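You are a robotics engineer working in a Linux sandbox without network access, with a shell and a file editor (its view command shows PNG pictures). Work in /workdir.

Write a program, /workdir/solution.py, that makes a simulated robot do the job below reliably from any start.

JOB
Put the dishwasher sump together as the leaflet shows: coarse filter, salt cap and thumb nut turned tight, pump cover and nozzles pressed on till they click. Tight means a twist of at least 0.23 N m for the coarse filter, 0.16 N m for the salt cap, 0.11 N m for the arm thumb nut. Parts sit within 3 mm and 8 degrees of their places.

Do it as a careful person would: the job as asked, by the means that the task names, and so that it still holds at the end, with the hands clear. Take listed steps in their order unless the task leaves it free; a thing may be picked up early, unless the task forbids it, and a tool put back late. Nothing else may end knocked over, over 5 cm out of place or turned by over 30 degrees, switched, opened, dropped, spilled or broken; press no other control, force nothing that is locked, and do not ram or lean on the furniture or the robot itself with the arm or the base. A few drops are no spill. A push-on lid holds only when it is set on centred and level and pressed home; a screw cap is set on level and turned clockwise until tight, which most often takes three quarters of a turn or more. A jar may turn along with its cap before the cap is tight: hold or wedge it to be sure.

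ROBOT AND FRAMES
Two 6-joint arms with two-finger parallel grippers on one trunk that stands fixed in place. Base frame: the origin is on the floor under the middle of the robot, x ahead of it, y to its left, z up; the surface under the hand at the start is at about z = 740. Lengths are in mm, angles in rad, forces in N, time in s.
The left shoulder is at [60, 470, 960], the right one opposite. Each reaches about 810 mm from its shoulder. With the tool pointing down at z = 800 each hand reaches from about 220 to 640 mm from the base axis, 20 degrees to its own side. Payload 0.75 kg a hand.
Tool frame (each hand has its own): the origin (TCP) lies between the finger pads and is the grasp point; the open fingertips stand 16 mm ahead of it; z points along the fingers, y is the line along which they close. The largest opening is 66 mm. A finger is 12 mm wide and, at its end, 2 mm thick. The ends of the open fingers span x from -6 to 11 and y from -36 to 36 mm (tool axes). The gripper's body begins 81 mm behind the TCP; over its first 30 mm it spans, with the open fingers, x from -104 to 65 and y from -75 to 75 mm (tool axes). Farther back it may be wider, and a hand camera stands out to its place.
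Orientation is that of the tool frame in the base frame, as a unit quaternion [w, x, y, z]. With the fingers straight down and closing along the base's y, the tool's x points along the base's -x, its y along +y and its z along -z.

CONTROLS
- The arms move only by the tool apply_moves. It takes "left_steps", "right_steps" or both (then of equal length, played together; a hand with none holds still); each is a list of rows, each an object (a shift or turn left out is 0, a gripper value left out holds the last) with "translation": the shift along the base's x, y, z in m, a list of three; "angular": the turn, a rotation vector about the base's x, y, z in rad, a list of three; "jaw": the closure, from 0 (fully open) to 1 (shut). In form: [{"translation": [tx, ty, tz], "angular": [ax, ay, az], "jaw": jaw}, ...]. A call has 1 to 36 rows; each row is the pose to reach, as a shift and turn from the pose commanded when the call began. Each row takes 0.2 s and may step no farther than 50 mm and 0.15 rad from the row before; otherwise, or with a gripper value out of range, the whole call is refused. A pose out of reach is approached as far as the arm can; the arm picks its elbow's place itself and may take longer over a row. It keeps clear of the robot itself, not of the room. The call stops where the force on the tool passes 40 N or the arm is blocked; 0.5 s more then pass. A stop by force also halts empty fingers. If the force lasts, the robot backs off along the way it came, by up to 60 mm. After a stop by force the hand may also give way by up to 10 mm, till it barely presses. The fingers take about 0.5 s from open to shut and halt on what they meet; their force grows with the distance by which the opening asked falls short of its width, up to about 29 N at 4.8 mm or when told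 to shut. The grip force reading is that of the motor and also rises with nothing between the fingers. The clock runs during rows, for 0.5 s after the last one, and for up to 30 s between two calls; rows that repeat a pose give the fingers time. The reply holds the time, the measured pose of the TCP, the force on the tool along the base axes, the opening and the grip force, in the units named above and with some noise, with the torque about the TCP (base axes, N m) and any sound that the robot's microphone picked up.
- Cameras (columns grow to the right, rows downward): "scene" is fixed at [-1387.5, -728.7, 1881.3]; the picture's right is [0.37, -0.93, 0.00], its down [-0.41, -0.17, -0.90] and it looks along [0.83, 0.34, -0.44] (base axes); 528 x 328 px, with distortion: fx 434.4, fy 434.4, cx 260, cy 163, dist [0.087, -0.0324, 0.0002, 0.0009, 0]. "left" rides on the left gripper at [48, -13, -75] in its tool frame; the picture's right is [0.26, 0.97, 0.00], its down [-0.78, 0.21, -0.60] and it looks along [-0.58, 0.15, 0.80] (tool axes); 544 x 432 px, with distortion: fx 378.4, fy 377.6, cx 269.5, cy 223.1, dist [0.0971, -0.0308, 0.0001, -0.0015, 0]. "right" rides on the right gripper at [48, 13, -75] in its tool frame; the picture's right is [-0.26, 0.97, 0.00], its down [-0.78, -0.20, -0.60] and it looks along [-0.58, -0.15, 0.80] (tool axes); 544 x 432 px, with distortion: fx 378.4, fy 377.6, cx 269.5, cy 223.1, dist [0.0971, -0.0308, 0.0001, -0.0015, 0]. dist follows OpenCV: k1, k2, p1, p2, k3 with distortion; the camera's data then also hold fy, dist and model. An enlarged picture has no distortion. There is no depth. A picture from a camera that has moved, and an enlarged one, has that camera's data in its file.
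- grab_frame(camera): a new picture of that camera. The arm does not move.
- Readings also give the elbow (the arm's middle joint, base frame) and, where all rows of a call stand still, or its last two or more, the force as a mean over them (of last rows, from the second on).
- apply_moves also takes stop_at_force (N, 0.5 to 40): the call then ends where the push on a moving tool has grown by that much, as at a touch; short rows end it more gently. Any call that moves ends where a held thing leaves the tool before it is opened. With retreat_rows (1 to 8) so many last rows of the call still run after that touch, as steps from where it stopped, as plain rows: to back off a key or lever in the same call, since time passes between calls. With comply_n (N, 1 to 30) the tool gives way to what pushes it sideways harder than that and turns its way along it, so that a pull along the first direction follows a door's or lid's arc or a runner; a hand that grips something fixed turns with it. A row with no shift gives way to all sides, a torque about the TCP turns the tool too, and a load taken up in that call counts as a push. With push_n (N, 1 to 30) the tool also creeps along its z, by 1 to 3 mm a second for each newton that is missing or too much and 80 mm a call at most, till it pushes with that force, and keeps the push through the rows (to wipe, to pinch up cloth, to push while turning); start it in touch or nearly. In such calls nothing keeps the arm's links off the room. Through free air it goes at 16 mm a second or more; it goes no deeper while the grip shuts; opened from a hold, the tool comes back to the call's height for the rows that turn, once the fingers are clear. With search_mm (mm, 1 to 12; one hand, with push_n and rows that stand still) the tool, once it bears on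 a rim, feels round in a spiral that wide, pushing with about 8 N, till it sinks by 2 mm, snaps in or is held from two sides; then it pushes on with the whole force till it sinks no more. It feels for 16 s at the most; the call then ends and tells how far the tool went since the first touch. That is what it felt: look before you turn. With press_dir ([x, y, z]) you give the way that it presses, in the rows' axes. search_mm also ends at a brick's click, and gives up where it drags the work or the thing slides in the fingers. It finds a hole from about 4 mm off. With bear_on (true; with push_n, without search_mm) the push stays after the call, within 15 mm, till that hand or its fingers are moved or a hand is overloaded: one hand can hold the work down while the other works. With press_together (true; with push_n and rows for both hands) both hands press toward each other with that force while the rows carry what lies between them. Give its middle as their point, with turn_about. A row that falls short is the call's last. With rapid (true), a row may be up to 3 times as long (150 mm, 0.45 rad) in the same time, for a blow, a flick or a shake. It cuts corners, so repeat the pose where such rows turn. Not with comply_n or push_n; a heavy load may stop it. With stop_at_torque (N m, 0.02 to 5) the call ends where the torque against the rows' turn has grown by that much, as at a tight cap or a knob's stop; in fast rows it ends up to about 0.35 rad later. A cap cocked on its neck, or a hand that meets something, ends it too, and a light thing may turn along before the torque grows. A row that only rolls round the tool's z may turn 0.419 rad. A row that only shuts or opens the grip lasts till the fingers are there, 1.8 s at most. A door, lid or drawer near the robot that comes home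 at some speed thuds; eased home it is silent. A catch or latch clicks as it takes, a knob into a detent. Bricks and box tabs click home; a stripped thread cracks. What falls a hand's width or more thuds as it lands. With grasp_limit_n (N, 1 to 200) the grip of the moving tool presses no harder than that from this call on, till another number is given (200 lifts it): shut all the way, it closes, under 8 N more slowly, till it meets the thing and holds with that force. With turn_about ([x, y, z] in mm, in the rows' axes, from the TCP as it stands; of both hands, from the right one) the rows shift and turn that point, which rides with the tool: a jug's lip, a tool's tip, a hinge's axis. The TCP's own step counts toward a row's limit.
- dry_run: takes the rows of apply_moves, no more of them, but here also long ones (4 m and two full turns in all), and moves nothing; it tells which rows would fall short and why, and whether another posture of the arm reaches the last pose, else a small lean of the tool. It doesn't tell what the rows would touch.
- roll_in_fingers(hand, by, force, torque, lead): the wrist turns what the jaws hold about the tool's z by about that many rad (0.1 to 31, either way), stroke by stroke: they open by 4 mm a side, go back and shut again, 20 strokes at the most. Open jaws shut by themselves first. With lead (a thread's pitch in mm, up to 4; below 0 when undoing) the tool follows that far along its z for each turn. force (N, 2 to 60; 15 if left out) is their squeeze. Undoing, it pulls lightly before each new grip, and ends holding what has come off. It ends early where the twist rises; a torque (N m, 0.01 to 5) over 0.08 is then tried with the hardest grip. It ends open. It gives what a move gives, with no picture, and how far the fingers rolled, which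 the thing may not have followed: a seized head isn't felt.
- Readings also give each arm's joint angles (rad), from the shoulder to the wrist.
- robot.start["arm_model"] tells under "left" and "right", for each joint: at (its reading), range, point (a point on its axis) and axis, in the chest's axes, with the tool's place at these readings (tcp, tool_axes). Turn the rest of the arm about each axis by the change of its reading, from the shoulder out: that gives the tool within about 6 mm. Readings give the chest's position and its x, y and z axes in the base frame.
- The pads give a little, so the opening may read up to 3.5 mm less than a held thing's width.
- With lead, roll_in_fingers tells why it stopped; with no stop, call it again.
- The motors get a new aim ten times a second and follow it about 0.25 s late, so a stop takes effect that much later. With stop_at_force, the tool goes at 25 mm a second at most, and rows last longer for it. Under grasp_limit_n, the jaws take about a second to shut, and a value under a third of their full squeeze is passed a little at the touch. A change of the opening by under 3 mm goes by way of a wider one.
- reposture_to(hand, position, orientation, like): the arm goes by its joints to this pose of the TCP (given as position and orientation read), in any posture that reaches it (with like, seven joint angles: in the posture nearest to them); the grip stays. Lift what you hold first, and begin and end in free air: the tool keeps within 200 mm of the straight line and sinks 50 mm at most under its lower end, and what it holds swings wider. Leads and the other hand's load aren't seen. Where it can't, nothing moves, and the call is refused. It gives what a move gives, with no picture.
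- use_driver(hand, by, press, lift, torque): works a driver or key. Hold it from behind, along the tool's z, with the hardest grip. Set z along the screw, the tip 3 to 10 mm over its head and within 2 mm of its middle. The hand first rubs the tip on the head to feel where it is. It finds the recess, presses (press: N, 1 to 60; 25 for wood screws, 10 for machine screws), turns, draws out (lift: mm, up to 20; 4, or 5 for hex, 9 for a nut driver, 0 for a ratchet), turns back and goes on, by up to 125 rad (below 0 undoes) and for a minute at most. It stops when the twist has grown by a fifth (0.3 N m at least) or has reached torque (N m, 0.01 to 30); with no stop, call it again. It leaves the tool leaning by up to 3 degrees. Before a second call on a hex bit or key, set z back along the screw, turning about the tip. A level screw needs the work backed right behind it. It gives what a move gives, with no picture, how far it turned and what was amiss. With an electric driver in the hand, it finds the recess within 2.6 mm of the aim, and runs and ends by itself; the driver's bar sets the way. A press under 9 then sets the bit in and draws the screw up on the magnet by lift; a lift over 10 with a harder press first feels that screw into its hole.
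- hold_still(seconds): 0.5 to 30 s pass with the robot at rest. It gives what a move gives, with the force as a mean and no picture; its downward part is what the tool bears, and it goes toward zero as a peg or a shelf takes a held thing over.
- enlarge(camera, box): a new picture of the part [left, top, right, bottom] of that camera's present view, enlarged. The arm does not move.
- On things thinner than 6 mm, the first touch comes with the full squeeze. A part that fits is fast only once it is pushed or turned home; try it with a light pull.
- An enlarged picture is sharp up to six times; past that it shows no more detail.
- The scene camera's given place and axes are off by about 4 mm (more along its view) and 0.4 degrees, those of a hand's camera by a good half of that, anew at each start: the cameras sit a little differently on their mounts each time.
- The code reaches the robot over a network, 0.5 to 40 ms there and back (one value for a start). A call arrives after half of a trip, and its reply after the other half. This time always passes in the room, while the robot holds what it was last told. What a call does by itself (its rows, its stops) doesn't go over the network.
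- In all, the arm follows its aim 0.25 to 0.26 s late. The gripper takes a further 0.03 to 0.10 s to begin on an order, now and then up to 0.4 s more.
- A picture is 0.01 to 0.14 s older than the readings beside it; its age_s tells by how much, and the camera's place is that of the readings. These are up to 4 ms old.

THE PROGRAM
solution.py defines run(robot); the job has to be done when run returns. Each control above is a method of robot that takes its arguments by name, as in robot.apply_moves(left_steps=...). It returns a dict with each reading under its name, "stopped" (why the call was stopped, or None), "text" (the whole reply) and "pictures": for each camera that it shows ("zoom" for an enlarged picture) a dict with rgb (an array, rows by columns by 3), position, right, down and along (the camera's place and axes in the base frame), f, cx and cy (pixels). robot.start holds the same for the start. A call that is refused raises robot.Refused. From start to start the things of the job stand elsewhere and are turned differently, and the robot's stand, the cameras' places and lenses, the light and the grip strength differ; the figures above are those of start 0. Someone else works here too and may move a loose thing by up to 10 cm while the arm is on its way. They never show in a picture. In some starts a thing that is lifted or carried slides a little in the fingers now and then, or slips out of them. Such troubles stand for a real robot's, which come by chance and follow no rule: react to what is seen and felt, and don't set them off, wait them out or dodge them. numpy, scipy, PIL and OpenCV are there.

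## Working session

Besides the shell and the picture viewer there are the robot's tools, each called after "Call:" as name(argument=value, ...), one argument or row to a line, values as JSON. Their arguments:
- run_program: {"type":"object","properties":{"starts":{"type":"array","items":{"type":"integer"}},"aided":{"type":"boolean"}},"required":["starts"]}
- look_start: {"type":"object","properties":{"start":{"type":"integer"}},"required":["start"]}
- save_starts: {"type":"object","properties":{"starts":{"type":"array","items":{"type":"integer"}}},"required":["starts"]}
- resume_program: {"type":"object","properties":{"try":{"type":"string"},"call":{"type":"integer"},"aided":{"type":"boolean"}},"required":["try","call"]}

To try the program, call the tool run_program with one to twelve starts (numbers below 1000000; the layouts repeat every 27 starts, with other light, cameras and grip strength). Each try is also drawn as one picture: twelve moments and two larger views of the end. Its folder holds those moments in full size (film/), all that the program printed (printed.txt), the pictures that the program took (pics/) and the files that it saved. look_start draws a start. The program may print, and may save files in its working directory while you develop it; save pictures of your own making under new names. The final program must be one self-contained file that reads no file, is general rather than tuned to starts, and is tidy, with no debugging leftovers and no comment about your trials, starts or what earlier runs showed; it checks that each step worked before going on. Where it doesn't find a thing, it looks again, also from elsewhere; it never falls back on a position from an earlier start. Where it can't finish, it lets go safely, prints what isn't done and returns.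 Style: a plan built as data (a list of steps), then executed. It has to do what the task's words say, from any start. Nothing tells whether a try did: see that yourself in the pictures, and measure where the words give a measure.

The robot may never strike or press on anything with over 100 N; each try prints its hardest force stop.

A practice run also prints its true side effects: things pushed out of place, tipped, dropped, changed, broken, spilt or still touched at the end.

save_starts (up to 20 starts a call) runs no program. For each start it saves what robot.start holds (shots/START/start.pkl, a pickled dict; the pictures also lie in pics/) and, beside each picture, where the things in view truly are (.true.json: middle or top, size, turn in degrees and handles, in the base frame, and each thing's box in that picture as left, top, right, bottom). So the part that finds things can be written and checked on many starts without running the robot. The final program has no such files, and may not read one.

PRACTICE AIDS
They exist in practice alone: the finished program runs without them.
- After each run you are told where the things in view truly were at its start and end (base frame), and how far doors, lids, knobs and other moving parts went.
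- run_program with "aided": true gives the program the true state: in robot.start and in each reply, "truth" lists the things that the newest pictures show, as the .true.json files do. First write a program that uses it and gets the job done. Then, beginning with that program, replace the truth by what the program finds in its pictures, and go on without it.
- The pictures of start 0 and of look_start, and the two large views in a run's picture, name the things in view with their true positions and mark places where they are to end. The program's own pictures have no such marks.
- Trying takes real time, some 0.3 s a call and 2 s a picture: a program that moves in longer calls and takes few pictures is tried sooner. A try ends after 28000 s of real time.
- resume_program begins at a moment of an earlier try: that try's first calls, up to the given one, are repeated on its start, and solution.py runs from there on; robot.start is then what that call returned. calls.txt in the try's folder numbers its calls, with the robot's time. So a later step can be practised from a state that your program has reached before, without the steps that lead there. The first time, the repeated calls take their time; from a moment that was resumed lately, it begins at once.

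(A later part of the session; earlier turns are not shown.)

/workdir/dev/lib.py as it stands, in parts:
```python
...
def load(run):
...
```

View /workdir/runs/041_start338/film.png

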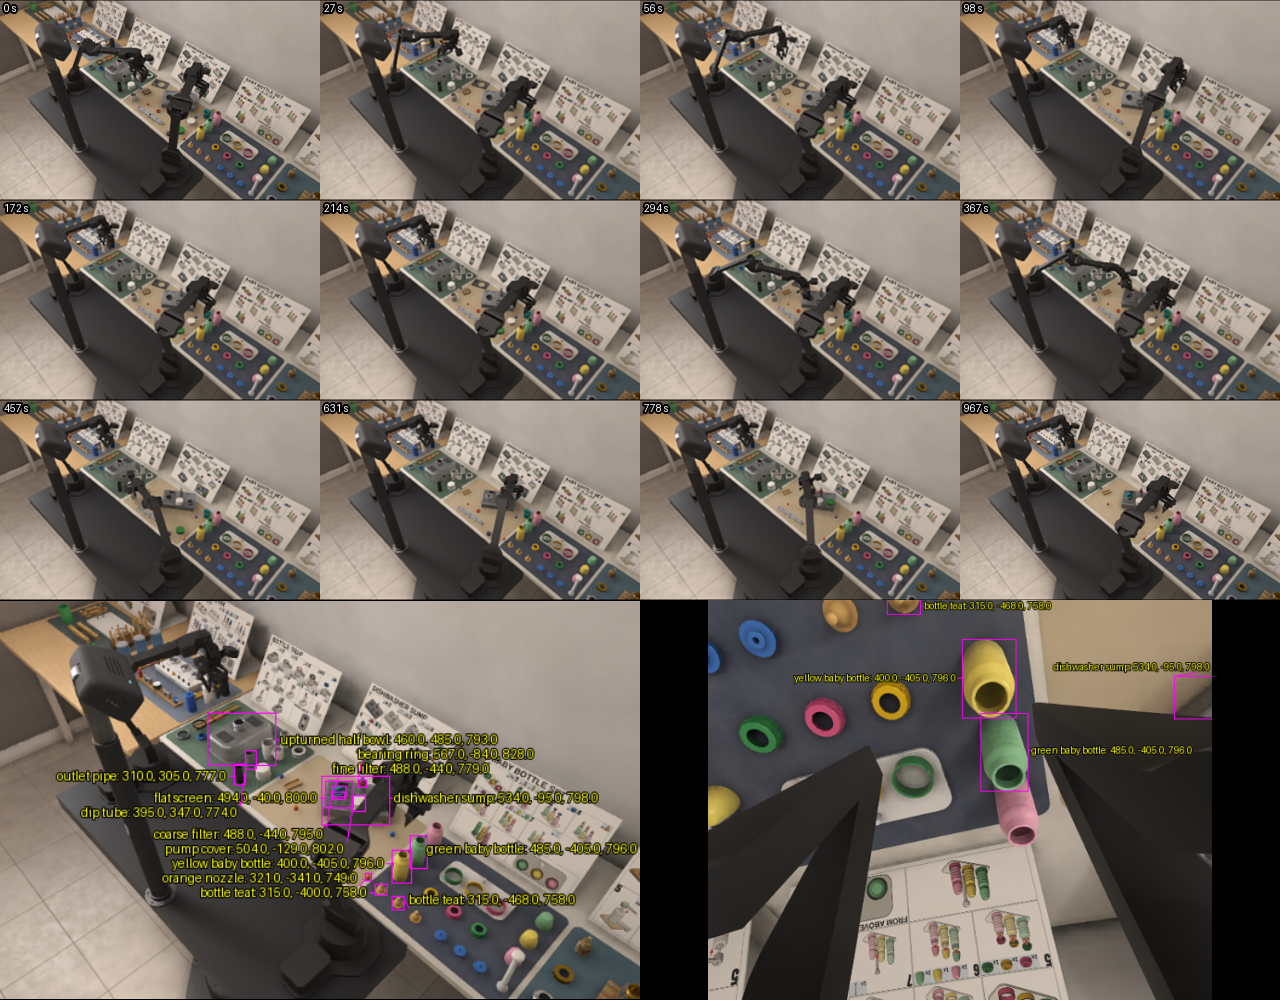

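```bash
cd /workdir; cat src/h_room.py src/i_work.py src/j_route.py
```

```text
# ---------------------------------------------------------------- where there is room for a hand

def box_points(xs, ys, zs, spacing=13.0):
    return np.array(list(itertools.product(*[np.linspace(low, high, int((high - low) / spacing) + 2)
                                             for low, high in (xs, ys, zs)])))


@cache
def hand_points(side, opening):
    """Points all over a hand (tool frame), and what share of a margin each needs."""
    points, aside = [], -13 if side == "left" else 13
    for share in (0, 0.06, 0.14, 0.25, 0.4, 0.6, 0.8, 1):
        for x, y, sign in itertools.product((-2.5 - 19.5 * share, 3.4, 9 + 12 * share), (5.5 * share, 2.3 + 25 * share), (-1, 1)):
            points.append((x, sign * (opening / 2 + y), 16 - 58 * share))
    for sign in (-1, 1):
        points.extend(box_points((-28, 32), (opening / 2 + 3, opening / 2 + 28), (-62, -50), 16) * (1, sign, 1))
    points = np.vstack([points, box_points((-25, 25), (-75, 75), (-94, -81)),
                        box_points((30, 66), (aside - 20, aside + 20), (-95, -70), 19),
                        box_points((-104, -25), (-23, 23), (-125, -90), 18),
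                        box_points((-35, 35), (-45, 45), (-190, -110), 31)])
    return points, np.clip(0.15 + (16 - points[:, 2]) / 90, 0, 1)


class Room:
    """A map of the heights over the table, grown by a number of margins."""

    CELL, CORNER, SIZE = 2.0, np.array([100.0, -640.0]), (420, 640)
    MARGINS = np.array([0.0, 2, 4, 6, 10, 14, 20])
    FRONT, TOP = 175, 900          # of the robot's own stand

    def __init__(self, fixed, solids):
        heights = fixed.copy()
        for shape, frame in solids:
            points = carry(frame, shape.relief)
            np.maximum.at(heights, self.cells(points), points[:, 2].astype(np.float32))
        self.grown = np.array([cv2.dilate(heights, self.disc(margin)) + margin / 2 for margin in self.MARGINS])

    @classmethod
    def disc(cls, radius):
        steps = np.arange(-int(radius / cls.CELL), int(radius / cls.CELL) + 1) * cls.CELL
        return (np.hypot(steps, steps[:, None]) <= radius + 0.5).astype(np.uint8)

    @classmethod
    def cells(cls, points):
        index = np.round((points[..., :2] - cls.CORNER) / cls.CELL).astype(int)
        return index[..., 0].clip(0, cls.SIZE[0] - 1), index[..., 1].clip(0, cls.SIZE[1] - 1)

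    @cached_property
    def gaps(self):
        """How many cells lie between each cell and all that stands on the table."""
        return cv2.distanceTransform((self.grown[0] < TABLE).astype(np.uint8), cv2.DIST_L2, 5)

    def gap(self, shape, frame):
        """The free space round a shape that stands on the table."""
        return self.CELL * float(self.gaps[self.cells(carry(frame, shape.relief[::7]))].min())

    def clearance(self, points, shares=1.0):
        """The margin (mm, up to 20) that all these points keep; below 0 where they are inside something."""
        over = points[:, 2] - self.grown[(slice(None), *self.cells(points))]
        margins = np.where(over[0] > 0, self.MARGINS[(over > 0).sum(0) - 1] + 1, np.maximum(over[0], -20))
        return min(20.0, np.where(margins > 0, margins / shares, margins).min())

    def hand_clearance(self, hand, joints, cloud, lift=0.0):
        """The margin of a hand's points, from the robot's stand too, and of its forearm."""
        frames, read = hand.arm.frames(joints + hand.errors), carry(hand.arm.tool(joints), cloud[0])
        bone = np.vstack([np.linspace(frames[2][:3, 3], frames[4][:3, 3], 11), frames[5][:3, 3]])
        forearm = bone[:, None] + 42 * unit(np.array([(0, 0, -1.0), (1, 0, -0.6), (-1, 0, -0.6), (0, 1, -0.6), (0, -1, -0.6)]))
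        return min(self.clearance(carry(frames[-1], cloud[0]) + lift * UP, cloud[1]), self.clearance(forearm.reshape(-1, 3)),
                   2 * (read[read[:, 2] < self.TOP, 0].min(initial=1e3) - self.FRONT))

# ---------------------------------------------------------------- moving about the table

class Cell:
    """The robot at its table."""

    def __init__(self, robot):
        self.robot, self.world = robot, World()
        self.eyes = Eyes(self.world)
        self.hands = [Hand(robot, self.world, side) for side in ("left", "right")]
        self.fixed = np.full(Room.SIZE, TABLE - 1, np.float32)

    def solids(self, *without):
        without = (*without, *(hand.held for hand in self.hands))
        return [(thing.shape, thing.pose()) for thing in self.eyes.things if thing not in without]

    def room(self, *without):
        return Room(self.fixed, self.solids(*without))

    @staticmethod
    def cloud(hand):
        """The points of a hand and of what it holds."""
        points, shares = hand_points(hand.side, round(max(hand.width, hand.opening)))
        if hand.held:
            load = carry(hand.held.frame, hand.held.shape.skeleton)
            points, shares = np.vstack([points, load]), np.r_[shares, np.ones(len(load))]
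        return points, np.maximum(shares, 0.7)

    @staticmethod
    def raised(hand, joints, height):
        """The joints for the same tool at that height, drawn toward the shoulder where it doesn't reach."""
        tool = hand.arm.tool(joints + hand.errors)
        inward = unit((hand.arm.shoulder - tool[:3, 3]) * (1, 1, 0))
        for back in range(0, 200, 3):
            lifted = hand.solve(shifted(tool, max(0, height - tool[2, 3]) * UP + back * inward))
            if hand.arm.allows(lifted) or not back and height <= tool[2, 3]:
                return lifted
        return joints

    def rise(self, hand, height):
        start = hand.pose()[2, 3]
        steps = np.linspace(0, height, int(height / 9) + 2)[1:]
        self.check(hand, hand.follow([self.raised(hand, hand.joints, start + step) for step in steps]))

    @staticmethod
    def check(hand, stopped):
        if hand.robbed:
            raise Lost(hand.held)
        if stopped:
            raise Trouble(f"the {hand.side} arm was stopped: {stopped}")

    def travel(self, hand, tool, rest=3):
        """Park the other hand, then go to a pose."""
        other = self.hands[hand is self.hands[0]]
        self.park(other)
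        self.go(hand, tool, rest)

    def go(self, hand, tool, rest):
        """Go up as far as needed, over, and down to a pose."""
        room, cloud, goal = self.room(), self.cloud(hand), hand.solve(tool)
        if not np.isfinite(goal).all():
            raise Trouble(f"the {hand.side} hand doesn't reach")
        heights = hand.pose()[2, 3], tool[2, 3]
        for level in np.arange(min(heights), max(*heights, 1000) + 20, 15):
            first, last = self.raised(hand, hand.joints, level), self.raised(hand, goal, level)
            over = np.linspace(first, last, int(max(abs(last - first) / (0.03, 0.04, 0.05, 0.1, 0.1, 0.15))) + 2)
            if all(room.hand_clearance(hand, joints, cloud) >= 15 for joints in over):
                break
        up = [self.raised(hand, hand.joints, height) for height in np.arange(level, heights[0] + 1, -28)[::-1]]
        down = [self.raised(hand, goal, height) for height in np.arange(level, heights[1] + 1, -28)]
        stopped = hand.follow([*up, *down, goal], rest)
        trace("travel", hand=hand, level=level, tool=tool)
        self.check(hand, stopped)

    def park(self, hand):
        tool = pose((330, math.copysign(420, hand.arm.shoulder[1]), 1080), DOWN)
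        if math.dist(hand.pose()[:3, 3], tool[:3, 3]) > 50:
            self.go(hand, tool, rest=0)

    def vantage(self, hand, target, distance, azimuth, tilt=0.0):
        """A clear pose, as near as can be to the given one, from which the camera sees a point above the fingers."""
        room, cloud = self.room(), self.cloud(hand)
        radial = math.atan2(*(target - hand.arm.shoulder)[1::-1])
        azimuth = radial if azimuth is None else azimuth
        options = itertools.product((0, 30, 60, 100, 150, 220), (0, 0.3, 0.6, 1), np.arange(-0.3, 1.0, 0.1))
        for farther, swing, lean in sorted(options, key=lambda o: o[0] / 150 + o[1] + abs(o[2] - tilt)):
            axes = turn(UP * (azimuth + swing * wrap(radial - azimuth))) @ turn((0, -lean, 0)) @ DOWN
            eye = pose(axes=axes) @ hand.camera.frame
            tool = pose(target - carry(eye, (distance + farther) * unit(np.array([0, -0.28, 1]))), axes)
            if hand.reaches(tool) and room.hand_clearance(hand, hand.solve(tool), cloud) >= 15:
                return tool
        raise Trouble(f"the {hand.side} hand has no place to look from")

    def overlook(self, hand, eye, target):
        """A clear pose with the camera at this place, or nearer to the shoulder, and the target above the fingers."""
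        room, cloud = self.room(), self.cloud(hand)
        sight = turn((math.atan(0.2), 0, 0))
        for back in range(0, 300, 15):
            place = eye + back * unit((hand.arm.shoulder - eye) * (1, 1, 0))
            along = unit(target - place)
            right = unit(np.cross(along, (0, 1, 0)))
            options = []
            for roll in np.radians(np.arange(0, 360, 15)):
                axes = np.c_[right, np.cross(along, right), along] @ turn(UP * roll) @ sight.T
                tool = pose(place, axes) @ inverse(hand.camera.frame)
                joints = hand.solve(tool)
                if hand.arm.allows(joints) and abs(joints[3]) < 1.3 and room.hand_clearance(hand, joints, cloud) >= 15:
                    options.append((abs(joints[5]) + 2 * abs(joints[3]), tool))
            if options:
                return min(options, key=lambda option: option[0])[1]
        raise Trouble(f"the {hand.side} hand has no place to look from")

    def nearest(self, thing):
        return min(self.hands, key=lambda hand: math.dist(hand.arm.shoulder, thing.pose()[:3, 3]))

    def view(self, hand, thing, azimuth=None, tilt=0.0):
        """Go where a thing is seen from near by."""
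        distance = np.clip(3 * thing.shape.radius, 135, 230)
        self.travel(hand, self.vantage(hand, carry(thing.pose(), thing.shape.middle), distance, azimuth, tilt))

    def inspect(self, hand, thing, slack, azimuth=None, tilt=0.0):
        self.view(hand, thing, azimuth, tilt)
        return self.eyes.sight(hand, self.eyes.zoom(hand, thing), thing, slack)

# ---------------------------------------------------------------- choosing hand and grip

EASY, HARD, HOPELESS = -16.0, -28.0, -100.0       # merits
LARGE = 60.0                                      # the radius from which a part's turn matters on the table
TILTS = tuple(np.radians(np.arange(0, 58, 3)))
ALL_ROUND = tuple(np.radians(np.arange(-180, 180, 10)))


@dataclass(frozen=True)
class Grip:
    """Where the fingers take a part."""

    size: tuple                 # of what they hold: its diameter, or its length and thickness
    tips: float                 # height of the fingertips over the part's foot
    highest: float = 0.0        # the same, where the part is only fetched
    at: tuple = (0, 0)
    ways: tuple = ALL_ROUND     # the directions in the part toward which the tool may lean
    period: float = 1e-9        # the turn after which the part fits again
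    others: tuple = ()          # further grips, by which it may be fetched
    cost: float = 0.0
    tilts: tuple = TILTS

    def tool(self, way, tilt):
        """The tool's pose in the part when it leans that way by that much."""
        tip = 3.4 + 3 * min(tilt / 0.45, 1)
        axes = turn(UP * way) @ turn((0, -tilt, 0)) @ DOWN
        return pose((*self.at, self.tips + (8.4 - tip) * math.sin(tilt)), axes) @ pose((-tip, 0, -15.65))

    def width(self, way):
        return self.size[0] if len(self.size) == 1 else abs(heading(way)[1::-1]) @ self.size

    def opening(self, way):
        return min(FULL_OPENING, round(self.width(way)) + 12)

    def spares(self, frame):
        """The grips that serve where a part at this pose is only fetched."""
        if lying(frame):
            return (replace(self, tilts=(1.2, 1.55, 1.9)),)
        return self.others + (replace(self, tips=self.highest, cost=2),) * (self.highest > 0)


@dataclass(frozen=True)
class Leg:
    """One carry: who takes the part and how, and where it is set down on its way to its seat."""

    merit: float
    hand: Hand
    grip: Grip
    tilt: float
    way: float
    yaw: float                  # of the part on its first spot, or else on its seat
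    spots: tuple = ()

    def tool(self, thing):
        return thing.pose() @ self.grip.tool(self.way, self.tilt)


MERIT = attrgetter("merit")


def free_spots(room, shape, hands, period):
    """Free places for a part on the table, the roomiest and nearest to the hands first."""
    yaws = np.arange(0, period if shape.radius > LARGE else 0.1, math.pi / 6)
    found, chosen = [], []
    for x, y, yaw in itertools.product(range(295, 650, 15), range(-330, 331, 15), yaws):
        spot = pose((x, y, TABLE), yaw=yaw)
        gap = room.gap(shape, spot)
        if gap > 9:
            stretch = max(math.dist((x, y), hand.arm.shoulder[:2]) for hand in hands)
            found.append((min(gap, 45) - 0.2 * max(0, stretch - 570), spot))
    for _, spot in sorted(found, key=lambda item: -item[0]):
        if len(chosen) < 4 + 3 * len(yaws) and all(
                np.linalg.norm(twist_of(inverse(other) @ spot) / (45, 45, 1, 1, 1, 0.4)) > 1 for other in chosen):
            chosen.append(spot)
    return chosen


class Router:
    """Finds the best way to carry a part to its seat: at one go, or by spots on the table where it is taken anew.
    Merits are 0 at best."""

    CHANGE = 7.0

    def __init__(self, hands, room, grip):
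        self.hands, self.room, self.grip = hands, room, grip

    def margin(self, hand, joints, way):
        return self.room.hand_clearance(hand, joints, hand_points(hand.side, self.grip.opening(way)), lift=2.0)

    def rate(self, hand, frame, way, tilt, hover):
        """How well a hand can come down from that much higher to its grip on a part at this pose."""
        tool = frame @ self.grip.tool(way, tilt)
        joints = hand.solve(tool)
        above = hand.solve(shifted(tool, hover * UP)) if hand.arm.allows(joints) else joints
        if not hand.arm.allows(above):
            return -math.inf
        margin, elbow = self.margin(hand, joints, way), min(joints[2], above[2])
        return (min(margin - 14, 0) - 3 * max(0, 5 - margin) - 0.8 * abs(joints[5]) - 2 * abs(joints[3]) - 150 * tool[2, 1] ** 2
                - 16 * max(0, 0.85 - elbow) - sum(12 for failed in hand.shunned if abs(joints - failed).max() < 0.35))

    def ratings(self, frame, hover=25, tilt_cost=2):
        """For each hand, the rating of each tilt and way with the part at this pose."""
        return {hand: np.array([[self.rate(hand, frame, way, tilt, hover) - tilt_cost * tilt * (1 + tilt)
                                 for way in self.grip.ways] for tilt in self.grip.tilts]) - self.grip.cost for hand in self.hands}

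    def seat_ratings(self, seat, entry):
        return self.ratings(seat, entry + 22, 10)

    @staticmethod
    def best(ratings):
        return max(table.max() for table in ratings.values())

    def takers(self, frame):
        """The ratings of a part at this pose, by this router and, where they are poor, by those of the spare grips."""
        here = self.ratings(frame)
        spares = [Router(self.hands, self.room, grip) for grip in self.grip.spares(frame) if self.best(here) < EASY]
        return {self: here, **{router: router.ratings(frame) for router in spares}}

    def ease(self, frame):
        """How well a part at this pose can be taken."""
        return max(map(self.best, self.takers(frame).values()))

    def leg(self, here, there):
        ways, legs = np.array(self.grip.ways), []
        yaws = ways - ways[:, None]
        fits = abs(wrap(yaws, self.grip.period)) < 1e-6
        for hand in self.hands:
            merits = np.where(fits, here[hand][:, :, None] + there[hand][:, None], -np.inf)
            tilt, first, second = np.unravel_index(merits.argmax(), merits.shape)
            legs.append(Leg(merits.max(), hand, self.grip, self.grip.tilts[tilt], ways[first], yaws[first, second]))
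        return max(legs, key=MERIT)

    def joined(self, here, spot, between, onward):
        """The leg to a spot, with the merit and the spots of the whole route that goes on with the onward leg."""
        leg = self.leg(here, between)
        return replace(leg, merit=leg.merit + onward.merit - self.CHANGE, spots=(spot, *onward.spots))

    def first_leg(self, thing, there, direct=True):
        """The first leg of the best route to a seat that is rated so; its merit is that of the whole route."""
        takers = self.takers(thing.pose())
        best = self.leg(takers[self], there)
        if not direct:
            best = replace(best, merit=-math.inf)
        if max(map(self.best, takers.values())) + self.best(there) - self.CHANGE > best.merit:
            spots = free_spots(self.room, thing.shape, self.hands, max(router.grip.period for router in takers))
            if lying(thing.pose()):
                attitude = thing.shape.attitude(LEANS.get(thing.name, 0))
                spots += [spot @ pose(yaw=yaw) @ attitude for spot in spots[:3] for yaw in ALL_ROUND[::6]]
            stops = [(spot, between := self.ratings(spot), self.leg(between, there)) for spot in spots]
            for spot, between, last in stops:
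                onward = max(last, *(self.joined(between, *stop) for stop in stops), key=MERIT)
                for router, here in takers.items():
                    leg = router.joined(here, spot, between if router is self else router.ratings(spot), onward)
                    best = max(best, leg, key=MERIT)
        return best

    def stroke_length(self, hand, axis, tool):
        """How far (rad) a hand at this pose can turn clockwise round an upright axis."""
        for angle in np.arange(0.05, 5, 0.1):
            joints = hand.solve(axis @ pose(yaw=-angle) @ inverse(axis) @ tool)
            if not hand.arm.allows(joints) or joints[2] < 0.62 or self.margin(hand, joints, 0) < 4:
                break
        return max(0.0, angle - 0.1)

    def best_stroke(self, frame):
        """The hand, tilt and way from which a part at this pose can be turned farthest."""
        legs = []
        for hand, ratings in self.ratings(frame, 22, 0).items():
            for tilt, row in zip(self.grip.tilts, ratings):
                good = row > -17
                for k in np.flatnonzero(good & ~np.roll(good, -1)):
                    way = self.grip.ways[k]
                    length = self.stroke_length(hand, frame, frame @ self.grip.tool(way, tilt))
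                    legs.append(Leg(math.log(min(length, 3) + 1e-3) - 1.5 * tilt, hand, self.grip, tilt, way, -length))
        return max(legs, key=MERIT, default=None)
```

```bash
cd /workdir; grep -nE "route spray|KEEP|prospect" runs/041_start338/trace.txt | cut -c1-200; python3 - <<'E'
import pickle, numpy as np
log = pickle.load(open('runs/041_start338/log.pkl','rb'))
for i in range(546, 584):
    n, kw, out = log[i]
    t = [ (x['name'], x['centre'], x['yaw'], x['tilt']) for x in out.get('truth', []) if x['name']=='spray arm']
    print(i, n, len(kw.get('right_steps', kw.get('left_steps', []))), out.get('right_position'), out.get('right_width'), out.get('right_wrist_force'), t)
print(log[554][2]['text'])
for r in log[554][1]['right_steps']: print(np.round(r['translation'],3), np.round(r['angular'],2))
E
ls runs/041_start338/film; cat dev/vv.py
```

```text
88:[98] prospect now -2.56 gain 8 shift None hindering []
89:[98] KEEP seal
125:[128] KEEP impeller
161:[158] KEEP flat screen
216:[206] KEEP pump cover
245:[231] KEEP fine filter
283:[264] KEEP salt cap
442:[408] KEEP bearing ring
479:[439] KEEP coarse filter
581:[522] KEEP spray arm
582:[522] route spray arm left merit -28.19 tilt,way,yaw [   0.   -154.22    0.  ] [[310.0, 90.0, 90.0]] 
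602:[543] route spray arm right merit -20.78 tilt,way,yaw [  36.    -25.78 -180.  ] [] 
636:[582] route spray arm left merit -inf tilt,way,yaw [   0.   -205.78    0.  ] [] 
638:[582] route spray arm left merit -inf tilt,way,yaw [   0.   -205.78    0.  ] [] 
640:[582] route spray arm left merit -inf tilt,way,yaw [   0.   -205.78    0.  ] [] 
642:[582] route spray arm left merit -inf tilt,way,yaw [   0.   -205.78    0.  ] [] 
644:[582] route spray arm left merit -inf tilt,way,yaw [   0.   -205.78    0.  ] [] 
546 enlarge 0 None None None [('spray arm', [311.0, 89.0, 750.0], -90.0, 0)]
547 apply_moves 8 [318.2, 80.0, 784.7] 49.5 [-3.9, -8.9, 3.8] [('spray arm', [311.0, 89.0, 750.0], -90.0, 0)]
548 enlarge 0 None None None [('spray arm', [311.0, 89.0, 750.0], -90.0, 0)]
549 apply_moves 4 [316.3, 80.0, 769.6] 49.5 [-3.7, -6.2, 3.8] [('spray arm', [311.0, 89.0, 750.0], -90.0, 0)]
550 apply_moves 4 [316.3, 79.2, 761.2] 49.5 [-4.9, -9.7, 3.6] [('spray arm', [311.0, 89.0, 750.0], -90.0, 0)]
551 apply_moves 4 [318.2, 79.8, 762.0] 36.8 [-2.0, -6.4, 2.2] [('spray arm', [312.0, 89.0, 750.0], -90.0, 0)]
552 apply_moves 6 [317.1, 78.3, 783.3] 36.8 [4.5, 8.9, -5.9] [('spray arm', [311.0, 88.0, 771.0], -90.0, 0)]
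553 enlarge 0 None None None [('spray arm', [311.0, 88.0, 771.0], -90.0, 0)]
554 apply_moves 19 [409.5, 44.8, 883.6] 0.0 [9.2, 12.7, -2.9] [('spray arm', [77.0, 87.0, 158.0], -68.0, 90)]
555 reposture_to 0 [407.2, 44.8, 884.1] 0.0 [-2.7, -3.2, -1.2] [('spray arm', [77.0, 86.0, 158.0], -68.0, 90)]
556 apply_moves 2 [407.3, 44.8, 884.3] 0.0 [2.5, 2.1, -0.2] [('spray arm', [77.0, 86.0, 158.0], -68.0, 90)]
557 apply_moves 3 [407.7, 44.5, 884.4] 46.7 [-0.5, -1.7, -1.1] [('spray arm', [77.0, 86.0, 158.0], -68.0, 90)]
558 apply_moves 6 [407.9, 44.1, 909.1] 46.7 [-0.2, -0.9, -5.4] [('spray arm', [77.0, 86.0, 158.0], -68.0, 90)]
559 apply_moves 16 [327.0, -414.4, 1083.0] 46.7 [7.9, 2.4, 2.2] [('spray arm', [77.0, 86.0, 158.0], -68.0, 90)]
560 apply_moves 14 [326.4, -415.1, 1082.6] 46.7 [6.4, 1.5, 3.1] [('spray arm', [77.0, 86.0, 158.0], -68.0, 90)]
561 grab_frame 0 None None None [('spray arm', [77.0, 86.0, 158.0], -68.0, 90)]
562 apply_moves 13 [326.0, -415.3, 1082.4] 46.7 [4.9, 1.2, 1.8] [('spray arm', [77.0, 86.0, 158.0], -68.0, 90)]
563 grab_frame 0 None None None [('spray arm', [77.0, 86.0, 158.0], -68.0, 90)]
564 apply_moves 24 [325.5, -415.5, 1082.4] 46.7 [4.0, 1.2, 0.6] [('spray arm', [77.0, 86.0, 158.0], -68.0, 90)]
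565 grab_frame 0 None None None [('spray arm', [77.0, 86.0, 158.0], -68.0, 90)]
566 apply_moves 20 [325.2, -415.7, 1082.5] 46.7 [3.2, 0.3, 0.4] [('spray arm', [77.0, 86.0, 158.0], -68.0, 90)]
567 grab_frame 0 None None None [('spray arm', [77.0, 86.0, 158.0], -68.0, 90)]
568 apply_moves 12 [325.0, -415.7, 1082.7] 46.7 [3.5, 0.6, 0.0] [('spray arm', [77.0, 86.0, 158.0], -68.0, 90)]
569 apply_moves 14 [368.6, -134.6, 1060.5] 46.7 [-7.2, -8.5, -4.0] [('spray arm', [77.0, 86.0, 158.0], -68.0, 90)]
570 grab_frame 0 None None None [('spray arm', [77.0, 86.0, 158.0], -68.0, 90)]
571 apply_moves 13 [313.8, -40.2, 1019.1] 46.7 [-10.7, -13.8, -5.9] [('spray arm', [77.0, 86.0, 158.0], -68.0, 90)]
572 grab_frame 0 None None None [('spray arm', [77.0, 86.0, 158.0], -68.0, 90)]
573 apply_moves 12 [507.4, -239.2, 1006.3] 46.7 [14.4, 5.2, 2.4] [('spray arm', [77.0, 86.0, 158.0], -68.0, 90)]
574 grab_frame 0 None None None [('spray arm', [77.0, 86.0, 158.0], -68.0, 90)]
575 apply_moves 12 [326.7, -414.4, 1083.0] 46.7 [7.1, 1.2, 4.1] [('spray arm', [77.0, 86.0, 158.0], -68.0, 90)]
576 apply_moves 14 [326.1, -414.8, 1082.6] 46.7 [5.9, 1.5, 1.4] [('spray arm', [77.0, 86.0, 158.0], -68.0, 90)]
577 enlarge 0 None None None [('spray arm', [77.0, 86.0, 158.0], -68.0, 90)]
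578 apply_moves 11 [325.7, -415.0, 1082.5] 46.7 [4.7, 0.4, 0.9] [('spray arm', [77.0, 86.0, 158.0], -68.0, 90)]
579 apply_moves 15 [615.9, -464.0, 891.1] 46.7 [-16.3, -0.1, -1.5] [('spray arm', [77.0, 86.0, 158.0], -68.0, 90)]
580 enlarge 0 None None None [('spray arm', [77.0, 86.0, 158.0], -68.0, 90)]
581 apply_moves 15 [593.0, -103.0, 908.8] 46.7 [-15.0, -10.1, -2.3] [('spray arm', [77.0, 86.0, 158.0], -68.0, 90)]
582 enlarge 0 None None None [('spray arm', [77.0, 86.0, 158.0], -68.0, 90)]
583 apply_moves 14 [328.4, -414.5, 1083.9] 46.7 [8.3, 2.7, 3.6] [('spray arm', [77.0, 86.0, 158.0], -68.0, 90)]
time: 876.3
left_position: [326.2, 416.6, 1083.7]
left_orientation: [-0.003, -0.015, 1.0, -0.027]
left_wrist_force: [0.4, 0.1, -2.2]
left_ft_torque: [-0.07, -0.08, 0.03]
left_width: 46.7
left_finger_force: 0.1
left_joint angles: [0.159, -0.29, 0.0, 1.799, 0.054, 1.63, 0.19]
left_elbow: [31.9, 474.9, 1264.1]
right_position: [409.5, 44.8, 883.6]
right_orientation: [0.2, -0.524, 0.812, 0.165]
right_wrist_force: [9.2, 12.7, -2.9]
right_ft_torque: [-0.09, 0.01, 0.01]
right_width: 0.0
right_finger_force: 18.3
right_joint angles: [0.92, 0.714, 0.0, 1.166, 0.244, 0.78, -0.36]
right_elbow: [206.1, -278.1, 1148.2]
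right joints allow a turn about the tool's z of: [3.316, -2.618]
chest position: [-0.1, -0.1, 960.0]
chest axes: [[1.0, 0.0, 0.0], [0.0, 1.0, 0.0], [0.0, 0.0, 1.0]]
heard: thud
stopped in row 10 (right hand): the held thing left the tool; the commanded pose is now the measured one
[-0.    -0.001 -0.003] [-0.01  0.   -0.  ]
[-0.001 -0.002  0.018] [ 0.    0.02 -0.02]
[-0.001  0.001  0.051] [ 0.01 -0.    0.  ]
[-0.002 -0.     0.079] [ 0.02  0.02 -0.01]
[-0.003 -0.002  0.108] [0.01 0.   0.01]
[ 0.03  -0.012  0.102] [-0.04  0.    0.04]
[ 0.061 -0.024  0.097] [-0.07  0.01  0.08]
[ 0.091 -0.038  0.093] [-0.1   0.01  0.13]
[ 0.119 -0.053  0.09 ] [-0.11  0.02  0.18]
[ 0.145 -0.07   0.089] [-0.11  0.02  0.25]
[ 0.17  -0.088  0.088] [-0.1   0.02  0.32]
[ 0.193 -0.108  0.089] [-0.08  0.01  0.39]
[ 0.215 -0.129  0.091] [-0.05 -0.02  0.48]
[ 0.235 -0.152  0.094] [-0.01 -0.05  0.56]
[ 0.253 -0.178  0.098] [ 0.04 -0.1   0.64]
[ 0.253 -0.178  0.098] [ 0.04 -0.12  0.66]
[ 0.253 -0.178  0.098] [ 0.04 -0.12  0.66]
[ 0.253 -0.178  0.098] [ 0.04 -0.12  0.66]
[ 0.253 -0.178  0.098] [ 0.04 -0.12  0.66]
00_0s.png
01_27s.png
02_56s.png
03_98s.png
04_172s.png
05_214s.png
06_294s.png
07_367s.png
08_457s.png
09_631s.png
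10_778s.png
11_967s.png
# vv.py run:idx,idx run:idx ... [-n] [-sX] [-cN]
exec(open('/workdir/dev/lib.py').read())
a=sys.argv[1:];sc=float(([x[2:] for x in a if x.startswith('-s')]+[1])[0]);cols=int(([x[2:] for x in a if x.startswith('-c')]+[3])[0]);ims=[]
for spec in a:
    if spec[0]=='-':continue
    run,idx=spec.split(':');L=load('/workdir/runs/'+run)
    for i in map(int,idx.split(',')):
        o=L[i][2];d=list(o['pictures'].values())[0];p=Picture(d);im=cv2.resize(np.ascontiguousarray(np.asarray(d['rgb'])[:,:,::-1]),None,fx=sc,fy=sc,interpolation=cv2.INTER_CUBIC if sc>=1 else cv2.INTER_AREA)
        if '-n' not in a:
            for name,F,own,w in o.get('fits',[]): im=draw(p,[(SHAPES[name],F)],[(finger_shape(w),own),(knuckle_shape(w),own)],scale=sc,img=im)
        cv2.putText(im,f'{run[-2:]}:{i}',(4,16),0,.55,(0,255,255),2);ims.append(im)
tile(ims,min(cols,len(ims)))
```

```bash
cd /workdir; python3 dev/vv.py 041_start338:553,577,582 -s0.8; cat src/l_find.py
```

```text
# ---------------------------------------------------------------- finding things in pictures from above

@dataclass(frozen=True)
class Look:
    """How a thing shows from above."""

    colour: tuple
    period: float = 0.1         # the turn after which it looks the same
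    heights: tuple = (0,)       # at which its foot may stand
    lowest: float = 0.0         # edges below this height are too faint to count

    def crests(self, shape, attitude):
        points, ways = shape.crests(attitude)
        clear = (points[:, 2] - attitude[2, 3] > self.lowest - 0.1) | lying(attitude)
        return points[clear], ways[clear]


LOOKS = {
    "sump": Look(GREY, 2 * math.pi),
    "spray arm": Look((198, 196, 193), math.pi),
    "flat screen": Look((148, 143, 133), 2 * math.pi),
    "seal": Look((67, 59, 50), heights=(9, 0)),
    "coarse filter": Look((65, 146, 146), math.pi),
    "salt cap": Look((98, 166, 99)),
    "fine filter": Look((247, 238, 228)),
    "pump cover": Look((255, 248, 233)),
    "bearing ring": Look((223, 90, 83)),
    "blue nozzle": Look((86, 116, 176)),
    "orange nozzle": Look((236, 138, 63)),
    "thumb nut": Look((108, 107, 106)),
    "impeller": Look((245, 228, 187), lowest=20),
}

# Where the left camera stands, and the point of the table that it looks at. The right one mirrors it.
OUTLOOKS = [((330, 170, 1130), (500, 20)), ((290, 40, 1100), (340, 30)), ((370, 110, 1110), (280, 130)),
            ((320, 220, 1200), (385, 310)), ((260, 300, 1110), (340, 250)), ((390, 330, 1120), (270, 300)),
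            ((320, 420, 1200), (385, 310)), ((320, 520, 1200), (385, 310)), ((330, 500, 1110), (330, 340)),
            ((440, 490, 1110), (480, 300)), ((560, 400, 1110), (620, 280)), ((420, 240, 1140), (520, 380)),
            ((560, 130, 1110), (640, 40)), ((480, 300, 1060), (560, 20))]


class View:
    """A picture of a hand, kept with the joints at which it was taken."""

    def __init__(self, hand, picture):
        self.hand, self.picture, self.joints, self.width = hand, picture, hand.joints, hand.width
        self.matrix = np.r_[np.c_[np.diag(picture.focal), picture.centre], [UP]]

    @cached_property
    def straight(self):
        return cv2.undistort(self.picture.smooth(0.7), self.matrix, self.picture.lens).round().astype(np.uint8)

    @cached_property
    def clear(self):
        """Where the undistorted picture shows neither the fingers nor its border."""
        with self.recalled() as hand:
            clear = np.isinf(self.depths(Eyes.fingers(hand))) & self.straight.any(2)
        return cv2.erode(clear.astype(np.uint8), np.ones((11, 11)), borderValue=0)

    def depths(self, things, step=4):
        """The depth of these things (shape, pose in the camera) at each pixel of the undistorted picture."""
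        width, height = self.picture.size
        pixels = np.mgrid[:height:step, :width:step][::-1].reshape(2, -1).T + (step - 1) / 2
        depth = cast_all(things, np.c_[(pixels - self.picture.centre) / self.picture.focal, np.ones(len(pixels))])[0]
        return cv2.resize(depth.reshape(-(-height // step), -1), (int(width), int(height)), interpolation=cv2.INTER_NEAREST)

    def blank(self, solids):
        """Leave these solids out of the view."""
        seen = inverse(self.camera())
        covered = np.isfinite(self.depths([(shape, seen @ frame) for shape, frame in solids]))
        self.clear = self.clear * (1 - cv2.dilate(covered.astype(np.uint8), np.ones((9, 9))))

    def camera(self):
        return self.hand.arm.tool(self.joints + self.hand.errors) @ self.hand.camera.frame

    @contextmanager
    def recalled(self):
        """The hand, as it stood for this picture."""
        hand, now = self.hand, (self.hand.joints, self.hand.width)
        hand.joints, hand.width = self.joints, self.width
        yield hand
        hand.joints, hand.width = now

    def homography(self, height):
        """From the (column, row) of the map of the table, at a height over it, to the picture."""
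        cells = np.array([[0, Room.CELL, Room.CORNER[0]], [Room.CELL, 0, Room.CORNER[1]], [0, 0, TABLE + height], [0, 0, 1]])
        return self.matrix @ inverse(self.camera())[:3] @ cells

    def plan(self, image, height):
        """An image as large as the picture, laid onto the level plane at a height over the table."""
        flags = cv2.INTER_LINEAR | cv2.WARP_INVERSE_MAP
        return cv2.warpPerspective(image.astype(np.float32), self.homography(height), Room.SIZE[::-1], flags=flags)


def colour_gap(seen, expected):
    """How far a colour is from the expected one, in spreads; brightness counts less than hue."""
    seen, expected = np.log(np.add(seen, 16)), np.log(np.add(expected, 16))
    hue = expected - expected.mean()
    return math.hypot((seen - expected).mean() / 0.3, np.linalg.norm(seen - seen.mean() - hue) / (0.09 + 0.25 * np.linalg.norm(hue)))


def correlate(field, points, ways):
    """For each cell, how well the edges of a field suit these points round it, whose edges face these ways."""
    cells = np.round(points[:, :2] / Room.CELL).astype(int)
    reach, angles = int(abs(cells).max()), 2 * np.arctan2(ways[:, 1], ways[:, 0])
    kernel = np.zeros((2 * reach + 1, 2 * reach + 1, 2), np.float32)
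    np.add.at(kernel, tuple(cells.T + reach), np.c_[np.cos(angles), np.sin(angles)])
    return cv2.matchTemplate(cv2.copyMakeBorder(field, *[reach] * 4, cv2.BORDER_CONSTANT), kernel, cv2.TM_CCORR)


class Chart:
    """The edges and colours that some views agree on, at each height over the table."""

    def __init__(self, views, blur=0.8, gains=None, doubt=0.5):
        self.views, self.blur, self.gains, self.doubt = views, blur, gains, doubt
        self.levels = {}

    def level(self, height):
        if height not in self.levels:
            self.levels[height] = [part.astype(np.float16) for part in self.layer(height)]
        edges, colours = self.levels[height]
        return edges.astype(np.float32), colours

    def layer(self, height):
        """For each cell: how clearly an edge runs through it (cosine and sine of twice its normal), and the colour."""
        edges, colours = np.zeros((*Room.SIZE, 2), np.float32), np.zeros((*Room.SIZE, 3), np.float32)
        count = np.full((*Room.SIZE, 1), 0.01, np.float32)
        for view in self.views:
            flat, seen = view.plan(view.straight, height), view.plan(view.clear, height)
            dx, dy = (cv2.Sobel(flat, -1, *way, scale=1 / 8) for way in ((0, 1), (1, 0)))
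            xx, yy, xy = (cv2.GaussianBlur(np.einsum("ijk,ijk->ij", *pair) * seen, (0, 0), self.blur)
                          for pair in ((dx, dx), (dy, dy), (dx, dy)))
            edges += np.dstack([xx - yy, 2 * xy]) * (seen / (xx + yy + 60 / self.blur))[..., None]
            colours += flat * seen[..., None] * (self.gains[view.hand] if self.gains else 1)
            count += seen[..., None]
        return edges / (count + self.doubt), colours / count

    def matches(self, name, lean=0.0, height=0.0):
        """The poses, with a score each, at which a thing may rest with that lean and at that height."""
        look, shape, found = LOOKS[name], SHAPES[name], []
        attitude = shifted(shape.attitude(lean), height * UP)
        points, ways = look.crests(shape, attitude)
        levels = np.round(points[:, 2] / 3).astype(int) * 3
        bands = [(self.level(level), levels == level) for level in np.unique(levels)]
        best, turns = np.zeros((2, *Room.SIZE), np.float32)
        for yaw in np.arange(0, 2 * math.pi if lean else look.period, 0.2 if lean else 0.05 if shape.radius > 100 else 0.1):
            score = sum(correlate(edges, carry(pose(yaw=yaw), points[here]), carry(pose(yaw=yaw), ways[here]))
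                        for (edges, _), here in bands) / len(points)
            turns[score > best], best = yaw, np.maximum(best, score)
        for cell in np.argwhere((best == cv2.dilate(best, np.ones((7, 7)))) & (best > 0.08)):
            frame = pose((*(Room.CORNER + Room.CELL * cell), TABLE), yaw=turns[tuple(cell)])
            if 225 < frame[0, 3] < 830 and abs(frame[1, 3]) < 490:
                inner = np.array(Room.cells(carry(frame, points + 1.8 * ways)))
                seen = np.median(np.vstack([colours[tuple(inner[:, here])] for (_, colours), here in bands]).astype(float), 0)
                gap = colour_gap(seen, look.colour) if self.gains else 0
                found.append((best[tuple(cell)] * math.exp(-gap * gap / 5), frame @ attitude))
        return sorted(found, key=lambda match: -match[0])

    def rims(self):
        """The middle, radius and height of each level circle that is seen."""
        heights, radii = np.arange(0, 135, 3), np.arange(8, 33, 2)
        circle = np.array([heading(angle) for angle in np.radians(np.arange(0, 360, 3))])
        best, sizes = np.zeros((2, len(heights), *Room.SIZE), np.uint8)
        for k, height in enumerate(heights):
            edges = self.layer(height)[0]
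            scores = np.array([correlate(edges, radius * circle, circle) for radius in radii]) / len(circle)
            best[k], sizes[k] = 250 * scores.max(0).clip(0, 1), radii[scores.argmax(0)]
        peaks = np.argwhere((best == maximum_filter(best, (7, 9, 9))) & (best > 130))
        return [(Room.CORNER + Room.CELL * np.array([i, j]), int(sizes[k, i, j]), heights[k]) for k, i, j in peaks]


class Finder:
    """Looks over the table, and finds the sump, the parts and what else stands there."""

    def __init__(self, cell, names):
        self.cell, self.eyes, self.gains, self.obstacles, self.field = cell, cell.eyes, {}, [], None
        self.all = [Thing(cell.world, name, self.eyes.table, np.eye(4), np.zeros(6)) for name in names]
        self.rest = Thing(cell.world, "seal rest", self.eyes.table, np.eye(4), np.zeros(6))
        self.sump, = (thing for thing in self.all if thing.name == "sump")

    def survey(self):
        """Look over the whole table. Until its other things are known, the hands keep high over all of it."""
        self.cell.fixed[:] = TABLE + 125
        for hand in self.cell.hands:
            self.eyes.sight_fingers(hand, hand.whole)
        views = self.overview()
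        self.calibrate(views)
        self.balance(views)
        self.find_all(Chart(views, gains=self.gains))
        for view in views:
            view.blank(self.cell.solids())
        self.obstacles = Chart(views, doubt=1.2).rims()
        points = np.vstack([carry(frame, shape.skeleton)[:, :2] for shape, frame in self.cell.solids()])
        self.field = points.min(0) - (0, 15), points.max(0) + 15
        trace("obstacles", found=self.obstacles)
        self.map_obstacles()

    def overview(self, near=None, count=None):
        """Pictures from all outlooks, or from so many that look nearest to a place."""
        stands = [(hand, np.multiply(eye, (1, side, 1)), np.multiply((*target, TABLE), (1, side, 1)))
                  for hand, side in zip(self.cell.hands, (1, -1)) for eye, target in OUTLOOKS]
        order, views = range(len(stands)), []
        if count:
            order = sorted(sorted(order, key=lambda k: math.dist(stands[k][2][:2], near[:2]))[:count])
        for hand, eye, target in (stands[k] for k in order):
            self.cell.travel(hand, self.cell.overlook(hand, eye, target), 2)
            views.append(View(hand, hand.look()))
            trace("view", view=views[-1])
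        return views

    def map_obstacles(self, kept=np.zeros((0, 3))):
        """Put a post over each rim that is no part of the job. Only the field that the job's things stood in counts
        as free table, but for some points that are kept clear."""
        places = np.moveaxis(np.indices(Room.SIZE), 0, -1) * Room.CELL + Room.CORNER
        self.cell.fixed[:] = TABLE - ((places > self.field[0]) & (places < self.field[1])).all(2)
        self.cell.fixed[Room.cells(kept)] = TABLE
        for middle, radius, height in self.obstacles:
            inside = np.linalg.norm(places - middle, axis=2) < max(radius + 5, 24)
            self.cell.fixed[inside] = np.maximum(self.cell.fixed[inside], TABLE + max(height + 6, 40))

    def stand(self, thing, frame, spread):
        """Count a thing as resting at this pose: on the table, or in some way on the sump."""
        level = pose(carry(frame, thing.shape.middle))
        aloft = carry(frame, thing.shape.skeleton)[:, 2].min() > TABLE + 20
        loose = (5, 0.15, 0.15) if aloft else (0.3, 0.02, 0.02) if lying(frame) else (0.05, 0.001, 0.001)
        thing.put(self.eyes.table, inverse(self.eyes.table.frame) @ frame,
                  [spread, spread, *loose, spread / min(75, 1.5 * thing.shape.radius)], inverse(frame) @ level)
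        self.eyes.forget(thing)
        self.eyes.things.append(thing)
        return thing

    def find_all(self, chart):
        for thing in self.all:
            if thing not in self.eyes.things:
                self.find(thing, self.candidates(thing, chart, [0], LOOKS[thing.name].heights)[:5], 0.5)

    def candidates(self, thing, chart, leans, heights):
        """Scores and poses at which a thing may rest, clear of the others, at these leans and heights: the best first."""
        room, found = Room(np.full(Room.SIZE, TABLE, np.float32), self.cell.solids(self.rest)), []
        for lean, height in itertools.product(leans, heights):
            attitude = thing.shape.attitude(lean)
            core = carry(inverse(attitude), 0.6 * thing.shape.crests(attitude)[0])
            for score, frame in chart.matches(thing.name, lean, height):
                gaps = TABLE + height - room.grown[0][Room.cells(carry(frame, core))]
                near = self.field is None or (abs(frame[:2, 3] - np.clip(frame[:2, 3], *self.field)) < 110).all()
                if near and np.mean(gaps < -1.5) < 0.3 < np.mean(gaps < 24):
                    found.append((score, frame))
        return sorted(found, key=lambda match: -match[0])

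    def find(self, thing, candidates, enough):
        """Look from near by at the likeliest places of a thing, and take the best. Tell whether it was seen there."""
        best, lead = None, 0
        for score, frame in candidates:
            if enough > 0.62 or score < 0.7 * lead:
                break
            share, frame, view = self.examine(thing, frame)
            if share > enough:
                best, enough, lead = (frame, view), share, max(lead, score)
        if best is None:
            return False
        frame, view = best
        self.stand(thing, frame, 3)
        with view.recalled() as hand:
            self.eyes.sight(hand, view.picture, thing)
            if thing.name == "seal" and abs(frame[2, 3] - TABLE - 9) < 1:
                self.stand(self.rest, shifted(thing.pose(), -9 * UP), 1)
                self.eyes.sight_spun(hand, view.picture, self.rest)
        return True

    def examine(self, thing, frame):
        """The share of a thing's edges seen at a pose (none if the colour there is wrong), that pose and the view.
        A thing that lies on its side may have rolled in any way."""
        look, hand, options = LOOKS[thing.name], self.cell.nearest(self.stand(thing, frame, 3)), []
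        self.cell.view(hand, thing)
        picture = self.eyes.zoom(hand, thing)
        for roll in np.arange(0, look.period if lying(frame) else 0.1, 0.3):
            rolled = self.stand(thing, frame @ pose(yaw=roll), 3).pose()
            options.append((self.eyes.measure(hand, picture, thing), rolled))
        self.eyes.forget(thing)
        fit, frame = max(options, key=lambda option: option[0].share)
        points, ways = look.crests(thing.shape, pose(axes=frame[:3, :3]))
        inner = carry(fit.frame, (points + 1.8 * ways) @ frame[:3, :3])
        gap = colour_gap(np.median(picture.sample(picture.project(inner)), 0) * self.gains[hand], look.colour)
        trace("candidate", thing=thing, at=frame[:3, 3], up=frame[2, 2], share=fit.share, count=fit.count, gap=gap)
        return fit.share * (gap < 3 and fit.count >= 12), frame, View(hand, picture)

    def seek(self, thing, near=None, perches=()):
        """Look anew for a missing thing, which may have fallen: at these poses, round the place where it was,
        and then everywhere."""
        if thing in self.eyes.things and (thing is self.sump or thing.parent is not self.eyes.table):
            hand = self.cell.nearest(thing)
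            if self.cell.inspect(hand, self.sump, 3 * NUDGED) and (thing is self.sump or self.cell.inspect(hand, thing, NUDGED)):
                return
        self.eyes.forget(thing)
        if self.find(thing, [(1, frame) for frame in perches], 0.6):
            return
        self.cell.fixed[:] = TABLE + 125
        leans, heights = {0, LEANS.get(thing.name, 0)}, [*LOOKS[thing.name].heights, *range(46, 90, 7)]
        for count, tries, enough in ((7, 5, 0.55), (None, 8, 0.48))[near is None:]:
            chart = Chart(self.overview(near, count), gains=self.gains)
            if self.find(thing, self.candidates(thing, chart, leans, heights)[:tries], enough):
                self.obstacles = [rim for rim in self.obstacles if math.dist(rim[0], thing.pose()[:2, 3]) > 12]
                return self.map_obstacles()
        raise Trouble(f"the {thing.name} is not to be found")

    def anchor(self, view):
        """Search one view for the sump, and take it in. Tell whether it was there."""
        shape, seen = self.sump.shape, inverse(view.camera())
        for _, frame in Chart([view], 2).matches("sump")[:2]:
            doubt = covariance([3, 3, 9, 0.05, 0.05, 0.05], pose(shape.middle))
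            with view.recalled() as hand:
                fit = fit_shape(view.picture, shape, seen @ frame, doubt, self.eyes.fingers(hand))
                trace("anchor", share=fit.share, count=fit.count)
                if fit.share > 0.62 and fit.count > 150:
                    if self.sump not in self.eyes.things:
                        self.stand(self.sump, frame, 40)
                    self.eyes.accept(hand, view.picture, self.sump, fit, np.zeros(6))
                    return True
        return False

    def calibrate(self, views):
        """The sump, seen from many sides, tells how far each arm's joints are off."""
        views = list(views)
        for hand in self.cell.hands:
            first = next((view for view in views if view.hand is hand and self.anchor(view)), None)
            if first is None:
                raise Trouble(f"the {hand.side} hand doesn't see the sump")
            views.remove(first)
        for least in (300, 200, 120, 60):
            for view in list(views):
                with view.recalled() as hand:
                    fit = self.eyes.measure(hand, view.picture, self.sump)
                    if fit.count > least and fit.share > 0.62:
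                        self.eyes.accept(hand, view.picture, self.sump, fit, np.zeros(6))
                        views.remove(view)
        trace("calibrated", left=len(views))

    def balance(self, views):
        """The grey of the sump tells how each camera renders colours."""
        top = self.sump.shape.relief
        deck = Room.cells(carry(self.sump.pose(), top[abs(top[:, 2] - DECK) < 0.1]))
        for hand in self.cell.hands:
            colours = Chart([view for view in views if view.hand is hand]).layer(DECK)[1][deck]
            self.gains[hand] = np.float32(GREY / np.median(colours[colours.min(1) > 0], 0))
```

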